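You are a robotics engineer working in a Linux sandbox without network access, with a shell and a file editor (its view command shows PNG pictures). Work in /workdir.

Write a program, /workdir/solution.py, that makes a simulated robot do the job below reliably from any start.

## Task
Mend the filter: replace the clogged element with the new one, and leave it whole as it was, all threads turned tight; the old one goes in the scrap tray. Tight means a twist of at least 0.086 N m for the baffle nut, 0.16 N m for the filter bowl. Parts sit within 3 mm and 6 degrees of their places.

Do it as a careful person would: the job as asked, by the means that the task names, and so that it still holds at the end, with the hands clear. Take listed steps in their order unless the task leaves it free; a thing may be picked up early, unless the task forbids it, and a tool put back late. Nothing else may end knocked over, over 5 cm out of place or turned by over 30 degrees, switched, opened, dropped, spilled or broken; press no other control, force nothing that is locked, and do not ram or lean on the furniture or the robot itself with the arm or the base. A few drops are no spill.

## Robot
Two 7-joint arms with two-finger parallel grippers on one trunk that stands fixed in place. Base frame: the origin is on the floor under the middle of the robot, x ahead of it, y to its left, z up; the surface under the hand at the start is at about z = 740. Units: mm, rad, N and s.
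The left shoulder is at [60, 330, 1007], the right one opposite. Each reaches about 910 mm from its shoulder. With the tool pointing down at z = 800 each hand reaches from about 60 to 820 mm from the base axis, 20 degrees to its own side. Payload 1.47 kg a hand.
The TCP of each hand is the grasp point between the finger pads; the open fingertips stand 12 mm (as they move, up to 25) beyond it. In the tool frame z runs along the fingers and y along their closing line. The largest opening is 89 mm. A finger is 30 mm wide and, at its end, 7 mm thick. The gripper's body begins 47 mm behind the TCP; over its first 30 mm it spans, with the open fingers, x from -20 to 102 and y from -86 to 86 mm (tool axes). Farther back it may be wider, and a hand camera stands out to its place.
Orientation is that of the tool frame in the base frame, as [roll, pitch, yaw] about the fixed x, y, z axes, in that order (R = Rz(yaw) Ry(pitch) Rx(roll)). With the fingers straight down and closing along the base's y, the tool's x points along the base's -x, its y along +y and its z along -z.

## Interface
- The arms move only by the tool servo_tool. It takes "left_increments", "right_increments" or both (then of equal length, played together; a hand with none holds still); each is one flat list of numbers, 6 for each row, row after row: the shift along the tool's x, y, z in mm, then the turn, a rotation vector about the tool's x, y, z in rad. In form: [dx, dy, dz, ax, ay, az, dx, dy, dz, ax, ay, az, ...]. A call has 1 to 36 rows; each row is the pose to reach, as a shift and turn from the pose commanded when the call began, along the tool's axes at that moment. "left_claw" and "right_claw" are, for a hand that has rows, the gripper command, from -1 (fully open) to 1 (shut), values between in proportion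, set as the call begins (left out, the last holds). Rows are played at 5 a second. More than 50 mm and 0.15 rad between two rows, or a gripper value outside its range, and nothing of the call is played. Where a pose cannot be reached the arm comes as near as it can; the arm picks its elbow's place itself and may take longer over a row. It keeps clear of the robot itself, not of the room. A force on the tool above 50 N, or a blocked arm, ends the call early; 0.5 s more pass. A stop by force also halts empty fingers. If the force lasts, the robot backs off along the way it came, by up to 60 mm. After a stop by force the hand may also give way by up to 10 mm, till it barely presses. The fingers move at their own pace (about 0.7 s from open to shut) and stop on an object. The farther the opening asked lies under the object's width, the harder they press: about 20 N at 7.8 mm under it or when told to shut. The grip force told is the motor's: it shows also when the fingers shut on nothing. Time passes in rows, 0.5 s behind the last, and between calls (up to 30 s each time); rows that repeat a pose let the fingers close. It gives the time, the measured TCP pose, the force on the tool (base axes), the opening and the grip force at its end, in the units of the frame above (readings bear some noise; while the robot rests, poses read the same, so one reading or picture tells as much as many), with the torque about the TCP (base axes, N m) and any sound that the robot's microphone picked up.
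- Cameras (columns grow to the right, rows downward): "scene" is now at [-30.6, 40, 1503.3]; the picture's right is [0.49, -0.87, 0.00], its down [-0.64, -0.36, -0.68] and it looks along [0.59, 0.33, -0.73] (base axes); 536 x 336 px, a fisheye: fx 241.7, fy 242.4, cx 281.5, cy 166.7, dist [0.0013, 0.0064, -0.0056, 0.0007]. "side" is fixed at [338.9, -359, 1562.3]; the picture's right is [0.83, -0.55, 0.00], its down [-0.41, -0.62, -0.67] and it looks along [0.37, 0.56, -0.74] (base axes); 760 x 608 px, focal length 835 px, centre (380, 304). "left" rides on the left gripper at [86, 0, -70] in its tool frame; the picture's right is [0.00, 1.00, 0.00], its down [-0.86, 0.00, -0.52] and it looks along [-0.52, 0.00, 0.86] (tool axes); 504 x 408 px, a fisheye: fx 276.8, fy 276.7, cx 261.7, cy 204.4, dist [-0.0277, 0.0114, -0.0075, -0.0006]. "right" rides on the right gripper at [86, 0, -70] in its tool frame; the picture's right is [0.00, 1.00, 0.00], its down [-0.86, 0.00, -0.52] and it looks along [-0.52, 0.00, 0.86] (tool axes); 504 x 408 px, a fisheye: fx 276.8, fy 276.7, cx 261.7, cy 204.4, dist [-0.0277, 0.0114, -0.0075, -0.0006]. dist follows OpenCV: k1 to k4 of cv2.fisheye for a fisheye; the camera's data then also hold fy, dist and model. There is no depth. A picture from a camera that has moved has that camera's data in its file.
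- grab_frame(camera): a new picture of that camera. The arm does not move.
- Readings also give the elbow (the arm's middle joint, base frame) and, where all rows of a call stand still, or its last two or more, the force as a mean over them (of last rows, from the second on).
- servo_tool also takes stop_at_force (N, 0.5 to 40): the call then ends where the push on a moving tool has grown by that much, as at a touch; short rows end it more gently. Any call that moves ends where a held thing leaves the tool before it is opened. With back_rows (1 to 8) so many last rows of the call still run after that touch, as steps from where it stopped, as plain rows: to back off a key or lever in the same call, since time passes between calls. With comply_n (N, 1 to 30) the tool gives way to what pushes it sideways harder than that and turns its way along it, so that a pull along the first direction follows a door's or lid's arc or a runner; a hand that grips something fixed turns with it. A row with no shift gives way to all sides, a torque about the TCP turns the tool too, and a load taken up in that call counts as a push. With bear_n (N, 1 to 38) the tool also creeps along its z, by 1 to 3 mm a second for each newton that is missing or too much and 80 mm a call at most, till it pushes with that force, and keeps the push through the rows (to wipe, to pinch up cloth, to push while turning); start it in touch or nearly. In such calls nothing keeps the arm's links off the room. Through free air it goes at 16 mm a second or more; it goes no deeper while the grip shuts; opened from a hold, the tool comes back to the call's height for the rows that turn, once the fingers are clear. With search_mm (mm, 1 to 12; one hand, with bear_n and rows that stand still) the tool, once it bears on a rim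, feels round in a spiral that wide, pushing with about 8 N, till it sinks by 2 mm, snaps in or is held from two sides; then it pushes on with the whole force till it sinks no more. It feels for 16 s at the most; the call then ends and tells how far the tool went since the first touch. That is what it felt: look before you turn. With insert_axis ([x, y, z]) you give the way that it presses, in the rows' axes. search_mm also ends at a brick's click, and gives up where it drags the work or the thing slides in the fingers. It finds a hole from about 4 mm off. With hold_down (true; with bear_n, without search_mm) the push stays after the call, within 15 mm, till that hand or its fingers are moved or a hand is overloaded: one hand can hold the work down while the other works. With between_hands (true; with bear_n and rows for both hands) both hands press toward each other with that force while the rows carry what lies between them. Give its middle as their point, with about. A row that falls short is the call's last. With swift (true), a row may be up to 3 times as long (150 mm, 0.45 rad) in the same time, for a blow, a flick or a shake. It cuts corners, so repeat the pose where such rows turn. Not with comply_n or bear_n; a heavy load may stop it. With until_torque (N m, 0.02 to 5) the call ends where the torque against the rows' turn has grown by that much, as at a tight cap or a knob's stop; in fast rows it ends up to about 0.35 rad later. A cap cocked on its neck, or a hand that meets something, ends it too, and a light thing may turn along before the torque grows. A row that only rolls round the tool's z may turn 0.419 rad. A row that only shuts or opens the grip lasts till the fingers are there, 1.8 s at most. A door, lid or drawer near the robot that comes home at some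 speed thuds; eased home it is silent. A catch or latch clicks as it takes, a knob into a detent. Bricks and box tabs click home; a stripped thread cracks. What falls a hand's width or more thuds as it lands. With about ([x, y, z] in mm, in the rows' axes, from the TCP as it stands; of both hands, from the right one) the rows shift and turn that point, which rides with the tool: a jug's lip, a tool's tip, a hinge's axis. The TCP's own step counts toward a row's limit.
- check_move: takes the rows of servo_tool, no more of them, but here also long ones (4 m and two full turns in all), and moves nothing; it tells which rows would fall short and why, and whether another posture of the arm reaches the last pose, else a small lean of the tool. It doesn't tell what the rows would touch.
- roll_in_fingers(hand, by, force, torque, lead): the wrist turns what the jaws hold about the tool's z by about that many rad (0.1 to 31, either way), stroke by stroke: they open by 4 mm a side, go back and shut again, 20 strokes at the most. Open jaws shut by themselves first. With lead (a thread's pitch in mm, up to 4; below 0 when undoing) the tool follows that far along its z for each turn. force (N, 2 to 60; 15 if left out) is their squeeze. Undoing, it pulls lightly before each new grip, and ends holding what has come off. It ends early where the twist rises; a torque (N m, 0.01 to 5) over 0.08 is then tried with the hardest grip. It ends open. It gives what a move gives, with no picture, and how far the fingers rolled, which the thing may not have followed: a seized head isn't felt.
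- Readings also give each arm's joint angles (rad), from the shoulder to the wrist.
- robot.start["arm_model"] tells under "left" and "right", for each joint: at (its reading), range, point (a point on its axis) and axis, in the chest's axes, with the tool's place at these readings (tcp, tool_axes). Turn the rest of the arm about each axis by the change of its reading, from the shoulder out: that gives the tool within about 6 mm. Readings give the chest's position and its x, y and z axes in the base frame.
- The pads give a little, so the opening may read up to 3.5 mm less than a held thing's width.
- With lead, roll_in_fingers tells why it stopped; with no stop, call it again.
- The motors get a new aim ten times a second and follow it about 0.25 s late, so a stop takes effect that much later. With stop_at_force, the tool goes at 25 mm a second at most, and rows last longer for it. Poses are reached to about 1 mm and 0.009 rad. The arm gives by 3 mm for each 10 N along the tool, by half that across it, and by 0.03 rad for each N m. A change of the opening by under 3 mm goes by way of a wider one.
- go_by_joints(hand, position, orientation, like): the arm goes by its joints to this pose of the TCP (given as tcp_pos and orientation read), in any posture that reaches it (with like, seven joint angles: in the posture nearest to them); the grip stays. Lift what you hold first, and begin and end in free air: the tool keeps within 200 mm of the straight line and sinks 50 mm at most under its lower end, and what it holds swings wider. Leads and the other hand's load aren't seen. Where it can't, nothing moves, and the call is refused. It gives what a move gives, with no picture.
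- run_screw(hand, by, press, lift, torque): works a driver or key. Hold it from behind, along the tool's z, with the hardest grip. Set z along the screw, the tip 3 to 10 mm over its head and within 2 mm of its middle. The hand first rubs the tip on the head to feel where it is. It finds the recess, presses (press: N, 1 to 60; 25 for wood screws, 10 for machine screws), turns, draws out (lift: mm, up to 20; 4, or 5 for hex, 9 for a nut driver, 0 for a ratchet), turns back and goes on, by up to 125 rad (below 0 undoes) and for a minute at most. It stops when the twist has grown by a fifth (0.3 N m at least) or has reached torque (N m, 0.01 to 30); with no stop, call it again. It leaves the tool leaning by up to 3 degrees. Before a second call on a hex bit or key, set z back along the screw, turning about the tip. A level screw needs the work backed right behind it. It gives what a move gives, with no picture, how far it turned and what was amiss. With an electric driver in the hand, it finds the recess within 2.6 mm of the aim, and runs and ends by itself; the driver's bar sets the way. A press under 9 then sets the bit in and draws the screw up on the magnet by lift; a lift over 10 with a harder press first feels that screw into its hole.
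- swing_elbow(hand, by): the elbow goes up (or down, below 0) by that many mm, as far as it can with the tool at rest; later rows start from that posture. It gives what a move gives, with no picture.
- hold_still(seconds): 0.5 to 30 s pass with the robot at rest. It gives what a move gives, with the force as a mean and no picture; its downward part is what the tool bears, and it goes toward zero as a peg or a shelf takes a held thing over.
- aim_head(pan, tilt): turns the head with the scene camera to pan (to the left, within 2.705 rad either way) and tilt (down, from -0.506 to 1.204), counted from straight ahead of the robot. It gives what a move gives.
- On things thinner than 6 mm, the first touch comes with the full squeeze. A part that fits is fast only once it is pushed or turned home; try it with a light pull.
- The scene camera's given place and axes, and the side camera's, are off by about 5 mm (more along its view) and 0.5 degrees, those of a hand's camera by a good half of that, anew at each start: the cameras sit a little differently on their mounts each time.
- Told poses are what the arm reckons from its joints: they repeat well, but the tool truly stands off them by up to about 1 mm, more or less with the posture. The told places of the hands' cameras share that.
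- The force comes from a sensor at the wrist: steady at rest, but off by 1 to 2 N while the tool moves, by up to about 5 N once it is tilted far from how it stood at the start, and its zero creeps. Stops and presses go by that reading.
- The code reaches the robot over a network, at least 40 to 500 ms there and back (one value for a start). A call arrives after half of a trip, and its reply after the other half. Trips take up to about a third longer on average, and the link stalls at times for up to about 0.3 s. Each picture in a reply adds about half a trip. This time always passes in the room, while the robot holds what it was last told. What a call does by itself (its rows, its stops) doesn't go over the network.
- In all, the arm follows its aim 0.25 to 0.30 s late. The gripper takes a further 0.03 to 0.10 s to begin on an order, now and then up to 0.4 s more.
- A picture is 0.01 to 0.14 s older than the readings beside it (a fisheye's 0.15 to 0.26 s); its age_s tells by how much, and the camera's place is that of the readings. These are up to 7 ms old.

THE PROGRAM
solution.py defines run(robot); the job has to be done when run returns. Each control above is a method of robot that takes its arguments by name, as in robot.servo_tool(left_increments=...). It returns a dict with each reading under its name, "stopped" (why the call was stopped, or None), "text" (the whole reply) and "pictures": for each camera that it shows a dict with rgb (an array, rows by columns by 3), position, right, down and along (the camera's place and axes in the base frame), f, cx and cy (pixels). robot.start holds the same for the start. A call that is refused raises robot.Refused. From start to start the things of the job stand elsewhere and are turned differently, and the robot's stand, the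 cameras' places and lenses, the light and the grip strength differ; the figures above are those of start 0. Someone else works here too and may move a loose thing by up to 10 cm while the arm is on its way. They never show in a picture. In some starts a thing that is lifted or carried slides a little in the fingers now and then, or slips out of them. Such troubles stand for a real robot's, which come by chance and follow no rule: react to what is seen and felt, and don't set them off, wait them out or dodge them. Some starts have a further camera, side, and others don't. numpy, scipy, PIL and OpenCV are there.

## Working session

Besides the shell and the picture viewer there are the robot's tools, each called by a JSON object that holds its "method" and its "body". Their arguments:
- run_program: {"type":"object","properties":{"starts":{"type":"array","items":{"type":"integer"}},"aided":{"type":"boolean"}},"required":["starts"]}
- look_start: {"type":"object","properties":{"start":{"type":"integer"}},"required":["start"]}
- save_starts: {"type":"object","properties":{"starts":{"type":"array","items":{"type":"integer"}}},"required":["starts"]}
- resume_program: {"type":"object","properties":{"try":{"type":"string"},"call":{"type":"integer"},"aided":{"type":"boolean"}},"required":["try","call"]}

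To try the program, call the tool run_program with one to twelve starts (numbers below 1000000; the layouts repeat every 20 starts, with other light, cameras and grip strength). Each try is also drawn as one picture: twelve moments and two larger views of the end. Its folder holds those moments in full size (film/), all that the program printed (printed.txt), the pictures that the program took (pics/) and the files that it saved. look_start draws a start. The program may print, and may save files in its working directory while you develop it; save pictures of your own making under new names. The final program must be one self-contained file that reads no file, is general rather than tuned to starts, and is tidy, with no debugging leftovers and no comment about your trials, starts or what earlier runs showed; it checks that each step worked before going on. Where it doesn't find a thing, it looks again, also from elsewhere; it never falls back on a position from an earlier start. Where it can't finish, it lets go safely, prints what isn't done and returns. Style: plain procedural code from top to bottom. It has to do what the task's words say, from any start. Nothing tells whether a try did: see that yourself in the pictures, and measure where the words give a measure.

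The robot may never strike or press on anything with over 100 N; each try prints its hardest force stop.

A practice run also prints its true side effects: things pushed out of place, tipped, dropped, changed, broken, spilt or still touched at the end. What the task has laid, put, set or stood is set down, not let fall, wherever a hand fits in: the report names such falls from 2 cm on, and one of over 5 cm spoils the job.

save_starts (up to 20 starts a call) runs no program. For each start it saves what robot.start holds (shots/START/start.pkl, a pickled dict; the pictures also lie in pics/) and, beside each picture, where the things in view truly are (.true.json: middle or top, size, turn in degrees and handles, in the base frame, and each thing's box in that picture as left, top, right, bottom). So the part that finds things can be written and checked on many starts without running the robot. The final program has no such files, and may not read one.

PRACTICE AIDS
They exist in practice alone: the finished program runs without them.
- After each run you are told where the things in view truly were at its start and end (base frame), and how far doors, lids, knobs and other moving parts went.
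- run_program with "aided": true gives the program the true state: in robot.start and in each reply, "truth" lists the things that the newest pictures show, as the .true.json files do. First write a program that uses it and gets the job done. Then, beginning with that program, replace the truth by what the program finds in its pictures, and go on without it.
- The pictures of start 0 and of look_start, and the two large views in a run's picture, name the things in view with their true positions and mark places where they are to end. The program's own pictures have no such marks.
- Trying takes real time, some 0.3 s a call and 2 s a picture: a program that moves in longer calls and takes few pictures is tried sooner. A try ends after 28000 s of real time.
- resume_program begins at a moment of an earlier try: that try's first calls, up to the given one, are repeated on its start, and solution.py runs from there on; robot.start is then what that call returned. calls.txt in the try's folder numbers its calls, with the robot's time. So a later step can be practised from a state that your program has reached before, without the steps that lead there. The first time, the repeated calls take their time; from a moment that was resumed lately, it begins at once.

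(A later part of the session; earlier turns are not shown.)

```bash
cd /workdir; cmp solution.py dev/final_v4.py && echo same; wc -l solution.py; sed -n 1,120p solution.py
```

```text
same
1236 solution.py
"""Mend the air filter with the left arm: bowl off, nut off, swap the element, nut on, bowl on.

Lengths are in mm and angles in rad; x and y are those of the base frame, z counts from the bench.
A hand pose is [x, y, z, yaw, lean]: at yaw 0 and lean 0 the fingers point down and the camera is on
the robot's side; a positive lean raises the camera. A thing's place is (middle, axes).
"""
import time
from itertools import product
from types import SimpleNamespace

import cv2
import numpy as np
from scipy import ndimage
from scipy.spatial.transform import Rotation

FILTER, TRAY = "filter", "scrap tray"
BOWL, NUT, OLD, NEW = "filter bowl", "baffle nut", "clogged element", "new element"

# seat: height of its foot on the filter; hold: TCP above its middle; width: where it is held;
# rests: the ways it can lie on the bench, as (tilt, height of its middle).
ELEMENT = dict(height=34, radius=12.5, seat=44, hold=22, width=25, pitch=0, rests=[(0, 17), (1.571, 12.5)])
PARTS = {
    BOWL: SimpleNamespace(height=88, radius=27.5, seat=44, hold=7, width=50.5, pitch=3, turns=2.3, tight=0.25,
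                          rests=[(0, 44), (1.605, 26)]),
    NUT: SimpleNamespace(height=18, radius=15.5, seat=78, hold=21.5, width=22.7, pitch=1, turns=6, tight=0.16,
                         rests=[(0, 9), (1.93, 13), (np.pi, 9)]),
    OLD: SimpleNamespace(**ELEMENT),
    NEW: SimpleNamespace(**ELEMENT),
}
TRAY_FLOOR, TRAY_RIM = 4, 30
# The filter without its bowl, as blocks of half length, half width and height.
FILTER_BLOCKS = [(44, 57, 11), (38, 33, 23), (12, 38, 38), (28, 28, 56), (14, 14, 96)]

SHELF = 100  # the arm keeps this far from the side wall, which carries a shelf and hooks
TUCK = np.array([1.3, 0.4, -1.3, 0, 0.5, 0.2, -0.3])  # change of the joint angles that brings the elbow in
READY = np.array([1.7, 0.43, -1.36, 1.55, 0.43, 1.51, -2.54])  # joint angles: hand high over the bench, elbow in
UNSAFE = 200  # the strain at which the arm would touch something or fall short
WIDE_OPEN = 89
SEATED = 2.5  # a part that stands less proud than this is all the way down
CARRY = 170  # at this height the hand and what it holds pass over everything on the bench
LEAN_BACK, LEAN_FORTH = -0.35, 1.15  # a fallen part is gripped at the one lean and stood up at the other
STROKE_START, STROKE = 1.1, 4.0  # the wrist's stroke on a thread, from the bearing of the filter

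# How readily a fit shifts along and turns about x, y, z, and how far its passes look for edges.
SLIDE, PERCH, TUMBLE = [5, 5, 0, 0, 0, 0.3], [5, 5, 2, 0, 0, 0.3], [5, 5, 5, 0.2, 0.2, 0.2]
MOUNT = [3, 3, 3, 0.006, 0.006, 0.006]
FINE = (3, 2, 1, 1)
CLIPPED = 258  # a pixel's value, raised by 8, from which it is burnt out
PLAIN = 0.62  # with this share of its outline on edges, a thing is plainly seen

CELL = 4
GRID = np.moveaxis(np.mgrid[140:1000:CELL, -400:700:CELL], 0, -1).astype(float)
LEVELS = np.array([2, 8, 16, 26, 38, 54, 74, 100, 130, 165, 205, 250, 280])

state = SimpleNamespace()


class Stuck(Exception):
    """A step cannot be finished."""


class NoWay(Stuck):
    """The arm cannot get to a pose safely."""


class Mishap(Exception):
    """A part has slipped or jammed: let go of it and begin the step again."""


# ---------------------------------------------------------------- shapes

def turned(vector):
    return cv2.Rodrigues(np.asarray(vector, float))[0]


def turn_between(axes, other):
    """The rotation vector that takes one set of axes to the other, in the first one's terms."""
    return Rotation.from_matrix(axes.T @ other).as_rotvec()


def lathe(*rings):
    """Corners of a round piece, from (radius, z) pairs."""
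    around = np.arange(24) * np.pi / 12
    return np.array([[r * np.cos(a), r * np.sin(a), z] for r, z in rings for a in around])


def block(half_x, half_y, foot, top, chamfer):
    corners = [(half_x - chamfer, half_y), (half_x, half_y - chamfer)]
    return np.array([[i * x, j * y, z] for i, j, (x, y), z in product((-1, 1), (-1, 1), corners, (foot, top))])


# What a thing looks like: convex pieces, each of one colour.
LOOKS = {
    FILTER: [("blue", block(44, 57, 0, 7.5, 1.5)), ("brass", lathe((6, 123), (6, 132)))],
    TRAY: [("red", np.vstack([block(52, 52, -15, -14, 4), block(54.5, 54.5, 14, 15, 5)]))],
    BOWL: [("clear", lathe((27, -44), (27, -30), (25, 20), (21, 30), (10, 35))),
           ("brass", lathe((6, 35), (6, 44)))],
    NUT: [("black", lathe((15.7, -9), (15.7, -7), (10.7, 9)))],
    OLD: [("brown", lathe((12.5, -17), (12.5, 17)))],
    NEW: [("white", lathe((12.5, -17), (12.5, 17)))],
}


def fingertip(width):
    """How far the fingertips stand beyond the TCP at this opening."""
    return 25 - 13 * ((width - 10) / 79) ** 2


def finger_blocks(width):
    """Pad, knuckle and link of both fingers, each as eight corners in the tool frame."""
    inner, tip = width / 2, fingertip(width)
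    levels = [(tip, inner, inner + 7), (tip - 27, inner, inner + 13), (tip - 33, inner, inner + 24),
              (-50, inner, 60 + 0.6 * inner)]
    return [np.array([[x, side * y, z] for z, *ys in pair for y in ys for x in (-15, 15)])
            for side in (-1, 1) for pair in zip(levels, levels[1:])]


def tool_axes(pose):
    return turned([0, 0, pose[3]]) @ np.diag([-1.0, 1, -1]) @ turned([0, pose[4], 0])
```

{"method": "run_program", "body": {"starts": [501330,512451,523572,534693,545714,556835,567956,578077,589198,590219]}}

```text
start 501330: the program ran to its end; ended at 594 s after 309 calls; force stops 0; side effects: none; picture: runs/048_start501330/film.png
truly, at the start (base frame, mm): new element middle [437.0, 163.0, 757.0], turned 56.0 degrees; baffle nut middle [498.0, 90.0, 827.0], turned -90.0 degrees; filter bowl middle [498.0, 90.0, 828.0], turned -90.0 degrees; clogged element middle [498.0, 90.0, 801.0], turned -90.0 degrees; scrap tray top [613.0, 197.0, 744.0], turned -110.0 degrees; ejector plate middle [343.0, -123.0, 772.0], turned -90.0 degrees; core plate middle [458.0, -113.0, 749.0], turned -90.0 degrees; cavity plate middle [573.0, -113.0, 751.0], turned -90.0 degrees; spares tray middle [428.0, 250.0, 746.0], turned -90.0 degrees
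truly, at the end (base frame, mm): new element middle [498.0, 90.0, 801.0], turned 17.0 degrees; baffle nut middle [498.0, 90.0, 827.0], turned 31.0 degrees; filter bowl middle [498.0, 90.0, 828.0], turned 150.0 degrees; clogged element middle [612.0, 195.0, 761.0], turned -52.0 degrees; scrap tray top [613.0, 197.0, 744.0], turned -110.0 degrees; scrap tray middle [613.0, 197.0, 755.0], turned -110.0 degrees; spares tray middle [428.0, 250.0, 746.0], turned -90.0 degrees; core plate middle [458.0, -113.0, 749.0], turned -90.0 degrees; cavity plate middle [573.0, -113.0, 751.0], turned -90.0 degrees; ejector plate middle [343.0, -123.0, 772.0], turned -90.0 degrees; spacer block middle [343.0, -523.0, 757.0], turned -90.0 degrees; spacer block middle [343.0, -593.0, 757.0], turned -90.0 degrees; leaflet middle [808.0, 316.0, 873.0], turned -92.0 degrees
The baffle nut is tight at 0.16 N m.
The filter bowl is tight at 0.25 N m.
The filter is mended.

start 512451: the program ran to its end; ended at 704 s after 330 calls; force stops 0; side effects: none; picture: runs/048_start512451/film.png
truly, at the start (base frame, mm): new element middle [738.0, 93.0, 757.0], turned -97.0 degrees; baffle nut middle [648.0, 90.0, 827.0], turned -90.0 degrees; filter bowl middle [648.0, 90.0, 828.0], turned -90.0 degrees; clogged element middle [648.0, 90.0, 801.0], turned -90.0 degrees; scrap tray top [699.0, 233.0, 744.0], turned -95.0 degrees; ejector plate middle [493.0, -123.0, 772.0], turned -90.0 degrees; spares tray middle [578.0, 250.0, 746.0], turned -90.0 degrees; core plate middle [608.0, -113.0, 749.0], turned -90.0 degrees
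truly, at the end (base frame, mm): new element middle [648.0, 91.0, 801.0], turned 179.0 degrees; baffle nut middle [648.0, 90.0, 827.0], turned 24.0 degrees; filter bowl middle [648.0, 90.0, 828.0], turned 144.0 degrees; clogged element middle [699.0, 233.0, 761.0], turned -54.0 degrees; scrap tray top [699.0, 233.0, 744.0], turned -95.0 degrees; scrap tray middle [699.0, 233.0, 755.0], turned -95.0 degrees; spares tray middle [578.0, 250.0, 746.0], turned -90.0 degrees; core plate middle [608.0, -113.0, 749.0], turned -90.0 degrees; cavity plate middle [723.0, -113.0, 751.0], turned -90.0 degrees; ejector plate middle [493.0, -123.0, 772.0], turned -90.0 degrees; leaflet middle [928.0, 275.0, 873.0], turned -79.0 degrees; spacer block middle [493.0, -523.0, 757.0], turned -90.0 degrees; spacer block middle [493.0, -593.0, 757.0], turned -90.0 degrees
The baffle nut is tight at 0.17 N m.
The filter bowl is tight at 0.30 N m.
The filter is mended.

start 523572: the program ran to its end; ended at 596 s after 309 calls; force stops 0; side effects: none; picture: runs/048_start523572/film.png
truly, at the start (base frame, mm): new element middle [575.0, 368.0, 757.0], turned -15.0 degrees; baffle nut middle [648.0, 90.0, 827.0], turned -90.0 degrees; filter bowl middle [648.0, 90.0, 828.0], turned -90.0 degrees; clogged element middle [648.0, 90.0, 801.0], turned -90.0 degrees; scrap tray top [718.0, 258.0, 744.0], turned -101.0 degrees; ejector plate middle [493.0, -123.0, 772.0], turned -90.0 degrees; core plate middle [608.0, -113.0, 749.0], turned -90.0 degrees; spares tray middle [578.0, 250.0, 746.0], turned -90.0 degrees
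truly, at the end (base frame, mm): new element middle [648.0, 90.0, 801.0], turned -53.0 degrees; baffle nut middle [648.0, 90.0, 827.0], turned 8.0 degrees; filter bowl middle [648.0, 90.0, 828.0], turned 122.0 degrees; clogged element middle [718.0, 257.0, 761.0], turned -52.0 degrees; scrap tray top [718.0, 258.0, 744.0], turned -101.0 degrees; spares tray middle [578.0, 250.0, 746.0], turned -90.0 degrees; scrap tray middle [718.0, 258.0, 755.0], turned -101.0 degrees; core plate middle [608.0, -113.0, 749.0], turned -90.0 degrees; cavity plate middle [723.0, -113.0, 751.0], turned -90.0 degrees; ejector plate middle [493.0, -123.0, 772.0], turned -90.0 degrees; leaflet middle [967.0, 214.0, 873.0], turned -109.0 degrees; spacer block middle [493.0, -523.0, 757.0], turned -90.0 degrees; spacer block middle [493.0, -593.0, 757.0], turned -90.0 degrees
The baffle nut is tight at 0.18 N m.
The filter bowl is tight at 0.28 N m.
The filter is mended.

start 534693: the program ran to its end; ended at 647 s after 322 calls; force stops 0; side effects: none; picture: runs/048_start534693/film.png
truly, at the start (base frame, mm): new element middle [484.0, 364.0, 757.0], turned -124.0 degrees; baffle nut middle [448.0, 40.0, 827.0], turned -90.0 degrees; filter bowl middle [448.0, 40.0, 828.0], turned -90.0 degrees; clogged element middle [448.0, 40.0, 801.0], turned -90.0 degrees; scrap tray top [510.0, 253.0, 744.0], turned -69.0 degrees; core plate middle [408.0, -163.0, 749.0], turned -90.0 degrees; ejector plate middle [293.0, -173.0, 772.0], turned -90.0 degrees; cavity plate middle [523.0, -163.0, 751.0], turned -90.0 degrees; spares tray middle [378.0, 200.0, 746.0], turned -90.0 degrees; scrap tray middle [510.0, 253.0, 755.0], turned -69.0 degrees
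truly, at the end (base frame, mm): new element middle [448.0, 40.0, 801.0], turned 171.0 degrees; baffle nut middle [448.0, 40.0, 827.0], turned -106.0 degrees; filter bowl middle [448.0, 40.0, 828.0], turned 139.0 degrees; clogged element middle [508.0, 253.0, 761.0], turned -39.0 degrees; scrap tray top [510.0, 253.0, 744.0], turned -69.0 degrees; spares tray middle [378.0, 200.0, 746.0], turned -90.0 degrees; core plate middle [408.0, -163.0, 749.0], turned -90.0 degrees; cavity plate middle [523.0, -163.0, 751.0], turned -90.0 degrees; scrap tray middle [510.0, 253.0, 755.0], turned -69.0 degrees; leaflet middle [746.0, 165.0, 873.0], turned -76.0 degrees; ejector plate middle [293.0, -173.0, 772.0], turned -90.0 degrees; spacer block middle [293.0, -573.0, 757.0], turned -90.0 degrees; spacer block middle [293.0, -643.0, 757.0], turned -90.0 degrees
The baffle nut is tight at 0.23 N m.
The filter bowl is tight at 0.25 N m.
The filter is mended.

start 545714: the program ran to its end; ended at 643 s after 340 calls; force stops 0; side effects: none; picture: runs/048_start545714/film.png
truly, at the start (base frame, mm): new element middle [734.0, 99.0, 757.0], turned 127.0 degrees; baffle nut middle [598.0, -10.0, 827.0], turned -90.0 degrees; filter bowl middle [598.0, -10.0, 828.0], turned -90.0 degrees; clogged element middle [598.0, -10.0, 801.0], turned -90.0 degrees; scrap tray top [467.0, -46.0, 744.0], turned -172.0 degrees; spares tray middle [528.0, 150.0, 746.0], turned -90.0 degrees; ejector plate middle [443.0, -223.0, 772.0], turned -90.0 degrees; scrap tray middle [467.0, -46.0, 755.0], turned -172.0 degrees; core plate middle [558.0, -213.0, 749.0], turned -90.0 degrees
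truly, at the end (base frame, mm): new element middle [598.0, -10.0, 801.0], turned 135.0 degrees; baffle nut middle [598.0, -10.0, 827.0], turned 1.0 degrees; filter bowl middle [598.0, -10.0, 828.0], turned 121.0 degrees; clogged element middle [468.0, -47.0, 761.0], turned -32.0 degrees; scrap tray top [467.0, -46.0, 744.0], turned -172.0 degrees; scrap tray middle [467.0, -46.0, 755.0], turned -172.0 degrees; spares tray middle [528.0, 150.0, 746.0], turned -90.0 degrees; core plate middle [558.0, -213.0, 749.0], turned -90.0 degrees; cavity plate middle [673.0, -213.0, 751.0], turned -90.0 degrees; ejector plate middle [443.0, -223.0, 772.0], turned -90.0 degrees; leaflet middle [944.0, 205.0, 873.0], turned -82.0 degrees; spacer block middle [443.0, -623.0, 757.0], turned -90.0 degrees
The baffle nut is tight at 0.17 N m.
The filter bowl is tight at 0.25 N m.
The filter is mended.

start 556835: the program ran to its end; ended at 703 s after 359 calls; force stops 0; side effects: none; picture: runs/048_start556835/film.png
truly, at the start (base frame, mm): new element middle [356.0, 351.0, 757.0], turned 63.0 degrees; baffle nut middle [448.0, 90.0, 827.0], turned -90.0 degrees; filter bowl middle [448.0, 90.0, 828.0], turned -90.0 degrees; clogged element middle [448.0, 90.0, 801.0], turned -90.0 degrees; scrap tray top [501.0, 282.0, 744.0], turned -94.0 degrees; spares tray middle [378.0, 250.0, 746.0], turned -90.0 degrees; scrap tray middle [501.0, 282.0, 755.0], turned -94.0 degrees; core plate middle [408.0, -113.0, 749.0], turned -90.0 degrees; ejector plate middle [293.0, -123.0, 772.0], turned -90.0 degrees; cavity plate middle [523.0, -113.0, 751.0], turned -90.0 degrees
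truly, at the end (base frame, mm): new element middle [448.0, 90.0, 801.0], turned -65.0 degrees; baffle nut middle [448.0, 90.0, 827.0], turned 43.0 degrees; filter bowl middle [448.0, 90.0, 828.0], turned 148.0 degrees; clogged element middle [501.0, 281.0, 761.0], turned -50.0 degrees; scrap tray top [501.0, 282.0, 744.0], turned -94.0 degrees; spares tray middle [378.0, 250.0, 746.0], turned -90.0 degrees; scrap tray middle [501.0, 282.0, 755.0], turned -94.0 degrees; core plate middle [408.0, -113.0, 749.0], turned -90.0 degrees; cavity plate middle [523.0, -113.0, 751.0], turned -90.0 degrees; ejector plate middle [293.0, -123.0, 772.0], turned -90.0 degrees; spacer block middle [293.0, -523.0, 757.0], turned -90.0 degrees; leaflet middle [757.0, 247.0, 873.0], turned -79.0 degrees; spacer block middle [293.0, -593.0, 757.0], turned -90.0 degrees; pin holder middle [508.0, -583.0, 754.0], turned -90.0 degrees
The baffle nut is tight at 0.16 N m.
The filter bowl is tight at 0.25 N m.
The filter is mended.

start 567956: the program ran to its end; ended at 694 s after 332 calls; force stops 0; side effects: none; picture: runs/048_start567956/film.png
truly, at the start (base frame, mm): new element middle [388.0, 67.0, 757.0], turned -114.0 degrees; baffle nut middle [448.0, 90.0, 827.0], turned -90.0 degrees; filter bowl middle [448.0, 90.0, 828.0], turned -90.0 degrees; clogged element middle [448.0, 90.0, 801.0], turned -90.0 degrees; scrap tray top [521.0, 223.0, 744.0], turned -97.0 degrees; cavity plate middle [523.0, -113.0, 751.0], turned -90.0 degrees; core plate middle [408.0, -113.0, 749.0], turned -90.0 degrees; ejector plate middle [293.0, -123.0, 772.0], turned -90.0 degrees; spares tray middle [378.0, 250.0, 746.0], turned -90.0 degrees
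truly, at the end (base frame, mm): new element middle [448.0, 90.0, 801.0], turned -96.0 degrees; baffle nut middle [448.0, 90.0, 827.0], turned 23.0 degrees; filter bowl middle [448.0, 90.0, 828.0], turned 94.0 degrees; clogged element middle [521.0, 223.0, 761.0], turned -37.0 degrees; scrap tray top [521.0, 223.0, 744.0], turned -97.0 degrees; scrap tray middle [521.0, 223.0, 755.0], turned -97.0 degrees; spares tray middle [378.0, 250.0, 746.0], turned -90.0 degrees; core plate middle [408.0, -113.0, 749.0], turned -90.0 degrees; cavity plate middle [523.0, -113.0, 751.0], turned -90.0 degrees; leaflet middle [732.0, 247.0, 873.0], turned -94.0 degrees; ejector plate middle [293.0, -123.0, 772.0], turned -90.0 degrees; spacer block middle [293.0, -523.0, 757.0], turned -90.0 degrees; spacer block middle [293.0, -593.0, 757.0], turned -90.0 degrees; pin holder middle [508.0, -583.0, 754.0], turned -90.0 degrees
The baffle nut is tight at 0.22 N m.
The filter bowl is tight at 0.27 N m.
The filter is mended.

start 578077: the program ran to its end; ended at 638 s after 309 calls; force stops 0; side effects: none; picture: runs/048_start578077/film.png
truly, at the start (base frame, mm): new element middle [553.0, 117.0, 757.0], turned 93.0 degrees; baffle nut middle [648.0, 90.0, 827.0], turned -90.0 degrees; filter bowl middle [648.0, 90.0, 828.0], turned -90.0 degrees; clogged element middle [648.0, 90.0, 801.0], turned -90.0 degrees; scrap tray top [726.0, 236.0, 744.0], turned -102.0 degrees; ejector plate middle [493.0, -123.0, 772.0], turned -90.0 degrees; core plate middle [608.0, -113.0, 749.0], turned -90.0 degrees
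truly, at the end (base frame, mm): new element middle [647.0, 90.0, 801.0], turned 14.0 degrees; baffle nut middle [648.0, 90.0, 827.0], turned 13.0 degrees; filter bowl middle [648.0, 90.0, 828.0], turned 147.0 degrees; clogged element middle [726.0, 235.0, 761.0], turned -54.0 degrees; scrap tray top [726.0, 236.0, 744.0], turned -102.0 degrees; scrap tray middle [726.0, 236.0, 755.0], turned -102.0 degrees; spares tray middle [578.0, 250.0, 746.0], turned -90.0 degrees; core plate middle [608.0, -113.0, 749.0], turned -90.0 degrees; cavity plate middle [723.0, -113.0, 751.0], turned -90.0 degrees; leaflet middle [948.0, 170.0, 873.0], turned -91.0 degrees; ejector plate middle [493.0, -123.0, 772.0], turned -90.0 degrees; spacer block middle [493.0, -523.0, 757.0], turned -90.0 degrees; spacer block middle [493.0, -593.0, 757.0], turned -90.0 degrees
The baffle nut is tight at 0.17 N m.
The filter bowl is tight at 0.26 N m.
The filter is mended.

start 589198: the program ran to its end; ended at 575 s after 300 calls; force stops 0; side effects: none; picture: runs/048_start589198/film.png
truly, at the start (base frame, mm): new element middle [433.0, 52.0, 757.0], turned 59.0 degrees; baffle nut middle [548.0, -10.0, 827.0], turned -90.0 degrees; filter bowl middle [548.0, -10.0, 828.0], turned -90.0 degrees; clogged element middle [548.0, -10.0, 801.0], turned -90.0 degrees; scrap tray top [603.0, 206.0, 744.0], turned -78.0 degrees; core plate middle [508.0, -213.0, 749.0], turned -90.0 degrees; ejector plate middle [393.0, -223.0, 772.0], turned -90.0 degrees; cavity plate middle [623.0, -213.0, 751.0], turned -90.0 degrees; spares tray middle [478.0, 150.0, 746.0], turned -90.0 degrees
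truly, at the end (base frame, mm): new element middle [548.0, -10.0, 801.0], turned 14.0 degrees; baffle nut middle [548.0, -10.0, 827.0], turned 42.0 degrees; filter bowl middle [548.0, -10.0, 828.0], turned 135.0 degrees; clogged element middle [602.0, 205.0, 761.0], turned -22.0 degrees; scrap tray top [603.0, 206.0, 744.0], turned -78.0 degrees; spares tray middle [478.0, 150.0, 746.0], turned -90.0 degrees; core plate middle [508.0, -213.0, 749.0], turned -90.0 degrees; cavity plate middle [623.0, -213.0, 751.0], turned -90.0 degrees; scrap tray middle [603.0, 206.0, 755.0], turned -78.0 degrees; leaflet middle [840.0, 122.0, 873.0], turned -82.0 degrees; ejector plate middle [393.0, -223.0, 772.0], turned -90.0 degrees; spacer block middle [393.0, -623.0, 757.0], turned -90.0 degrees
The baffle nut is tight at 0.22 N m.
The filter bowl is tight at 0.26 N m.
The filter is mended.

start 590219: the program ran to its end; ended at 622 s after 303 calls; force stops 0; side effects: none; picture: runs/048_start590219/film.png
truly, at the start (base frame, mm): new element middle [657.0, 57.0, 757.0], turned 88.0 degrees; baffle nut middle [548.0, 40.0, 827.0], turned -90.0 degrees; filter bowl middle [548.0, 40.0, 828.0], turned -90.0 degrees; clogged element middle [548.0, 40.0, 801.0], turned -90.0 degrees; scrap tray top [620.0, 230.0, 744.0], turned -113.0 degrees; ejector plate middle [393.0, -173.0, 772.0], turned -90.0 degrees; core plate middle [508.0, -163.0, 749.0], turned -90.0 degrees; spares tray middle [478.0, 200.0, 746.0], turned -90.0 degrees; scrap tray middle [620.0, 230.0, 755.0], turned -113.0 degrees; cavity plate middle [623.0, -163.0, 751.0], turned -90.0 degrees
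truly, at the end (base frame, mm): new element middle [549.0, 41.0, 801.0], turned 48.0 degrees; baffle nut middle [548.0, 40.0, 827.0], turned 107.0 degrees; filter bowl middle [548.0, 40.0, 828.0], turned 146.0 degrees; clogged element middle [620.0, 229.0, 761.0], turned -47.0 degrees; scrap tray top [620.0, 230.0, 744.0], turned -113.0 degrees; spares tray middle [478.0, 200.0, 746.0], turned -90.0 degrees; scrap tray middle [620.0, 230.0, 755.0], turned -113.0 degrees; core plate middle [508.0, -163.0, 749.0], turned -90.0 degrees; cavity plate middle [623.0, -163.0, 751.0], turned -90.0 degrees; ejector plate middle [393.0, -173.0, 772.0], turned -90.0 degrees; leaflet middle [878.0, 133.0, 873.0], turned -93.0 degrees; spacer block middle [393.0, -573.0, 757.0], turned -90.0 degrees; spacer block middle [393.0, -643.0, 757.0], turned -90.0 degrees
The baffle nut is tight at 0.19 N m.
The filter bowl is tight at 0.26 N m.
The filter is mended.
```

View /workdir/runs/048_start590219/film.png

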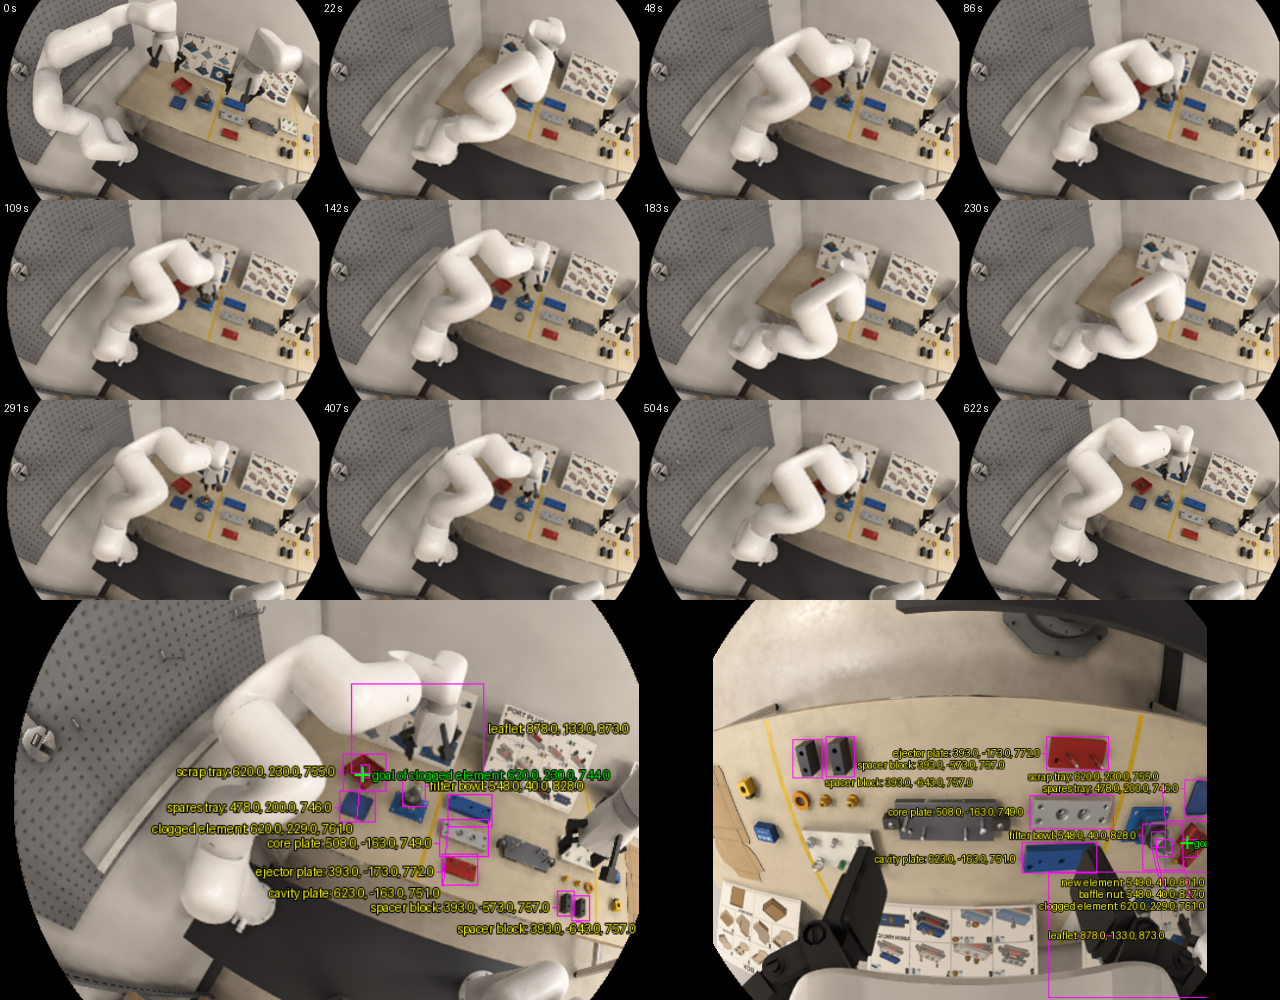

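View /workdir/runs/048_start556835/film.png

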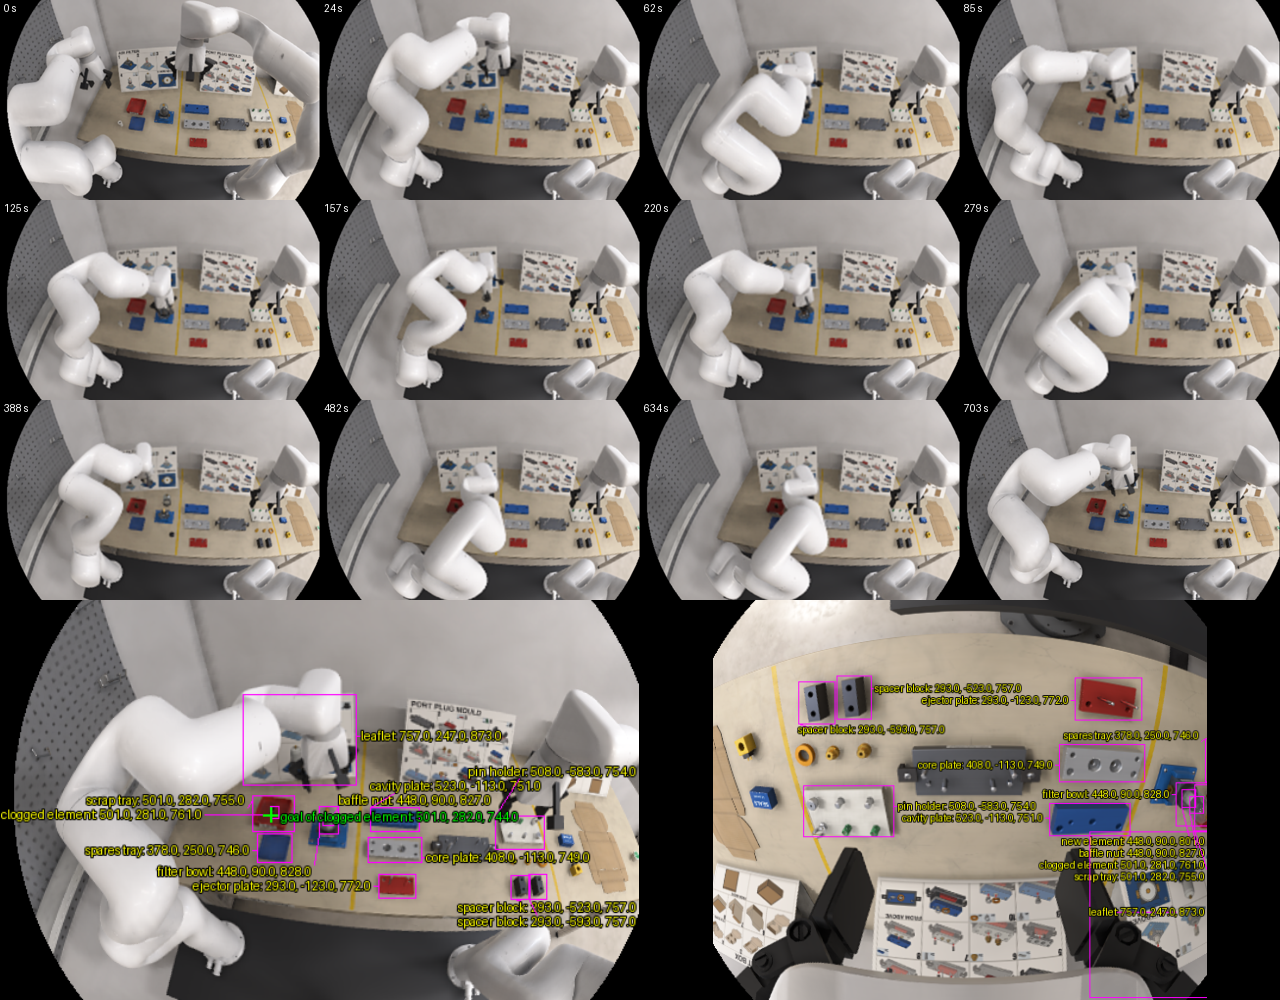

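```bash
cd /workdir; grep -nE "open\(|truth|pickle|imwrite|\.save\(|start [0-9]|TODO|debug" solution.py; grep -n "print(" solution.py; echo ---; for d in runs/047_* runs/048_*; do echo "$d: $(tr '\n' ' ' < $d/printed.txt)"; done; echo ---; grep -il -E "thud|crack|left the tool|leaves the tool" runs/047_*/calls.txt runs/048_*/calls.txt; ls runs/048_start556835; head -5 runs/048_start556835/calls.txt
```

```text
1060:            print(f"The {name} is tight at {torque:.2f} N m.")
1101:    print(f"Trying again: {mishap}.")
1230:        print("The filter is mended.")
1232:        print(f"Stopped: {reason}. Not done:", ", ".join(f"{action.__name__} the {name}" for action, name in steps))
1236:        print(f"The hand could not be taken clear: {reason}.")
---
runs/047_start401320: The baffle nut is tight at 0.20 N m. The filter bowl is tight at 0.28 N m. The filter is mended. 
runs/047_start412441: The baffle nut is tight at 0.23 N m. The filter bowl is tight at 0.27 N m. The filter is mended. 
runs/047_start423562: The baffle nut is tight at 0.17 N m. The filter bowl is tight at 0.27 N m. The filter is mended. 
runs/047_start434683: The baffle nut is tight at 0.17 N m. The filter bowl is tight at 0.29 N m. The filter is mended. 
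runs/047_start445704: The baffle nut is tight at 0.16 N m. The filter bowl is tight at 0.25 N m. The filter is mended. 
runs/047_start456825: The baffle nut is tight at 0.17 N m. The filter bowl is tight at 0.25 N m. The filter is mended. 
runs/047_start467946: The baffle nut is tight at 0.19 N m. The filter bowl is tight at 0.25 N m. The filter is mended. 
runs/047_start478067: The baffle nut is tight at 0.18 N m. The filter bowl is tight at 0.25 N m. The filter is mended. 
runs/047_start489188: The baffle nut is tight at 0.16 N m. The filter bowl is tight at 0.27 N m. The filter is mended. 
runs/047_start490209: The baffle nut is tight at 0.18 N m. The filter bowl is tight at 0.25 N m. The filter is mended. 
runs/048_start501330: The baffle nut is tight at 0.16 N m. The filter bowl is tight at 0.25 N m. The filter is mended. 
runs/048_start512451: The baffle nut is tight at 0.17 N m. The filter bowl is tight at 0.30 N m. The filter is mended. 
runs/048_start523572: The baffle nut is tight at 0.18 N m. The filter bowl is tight at 0.28 N m. The filter is mended. 
runs/048_start534693: The baffle nut is tight at 0.23 N m. The filter bowl is tight at 0.25 N m. The filter is mended. 
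runs/048_start545714: The baffle nut is tight at 0.17 N m. The filter bowl is tight at 0.25 N m. The filter is mended. 
runs/048_start556835: The baffle nut is tight at 0.16 N m. The filter bowl is tight at 0.25 N m. The filter is mended. 
runs/048_start567956: The baffle nut is tight at 0.22 N m. The filter bowl is tight at 0.27 N m. The filter is mended. 
runs/048_start578077: The baffle nut is tight at 0.17 N m. The filter bowl is tight at 0.26 N m. The filter is mended. 
runs/048_start589198: The baffle nut is tight at 0.22 N m. The filter bowl is tight at 0.26 N m. The filter is mended. 
runs/048_start590219: The baffle nut is tight at 0.19 N m. The filter bowl is tight at 0.26 N m. The filter is mended. 
---
calls.txt
film
film.png
pics
printed.txt
solution.py
1 3.2 s servo_tool
2 4.7 s go_by_joints
3 6.7 s go_by_joints
4 8.0 s go_by_joints
5 9.4 s go_by_joints
```

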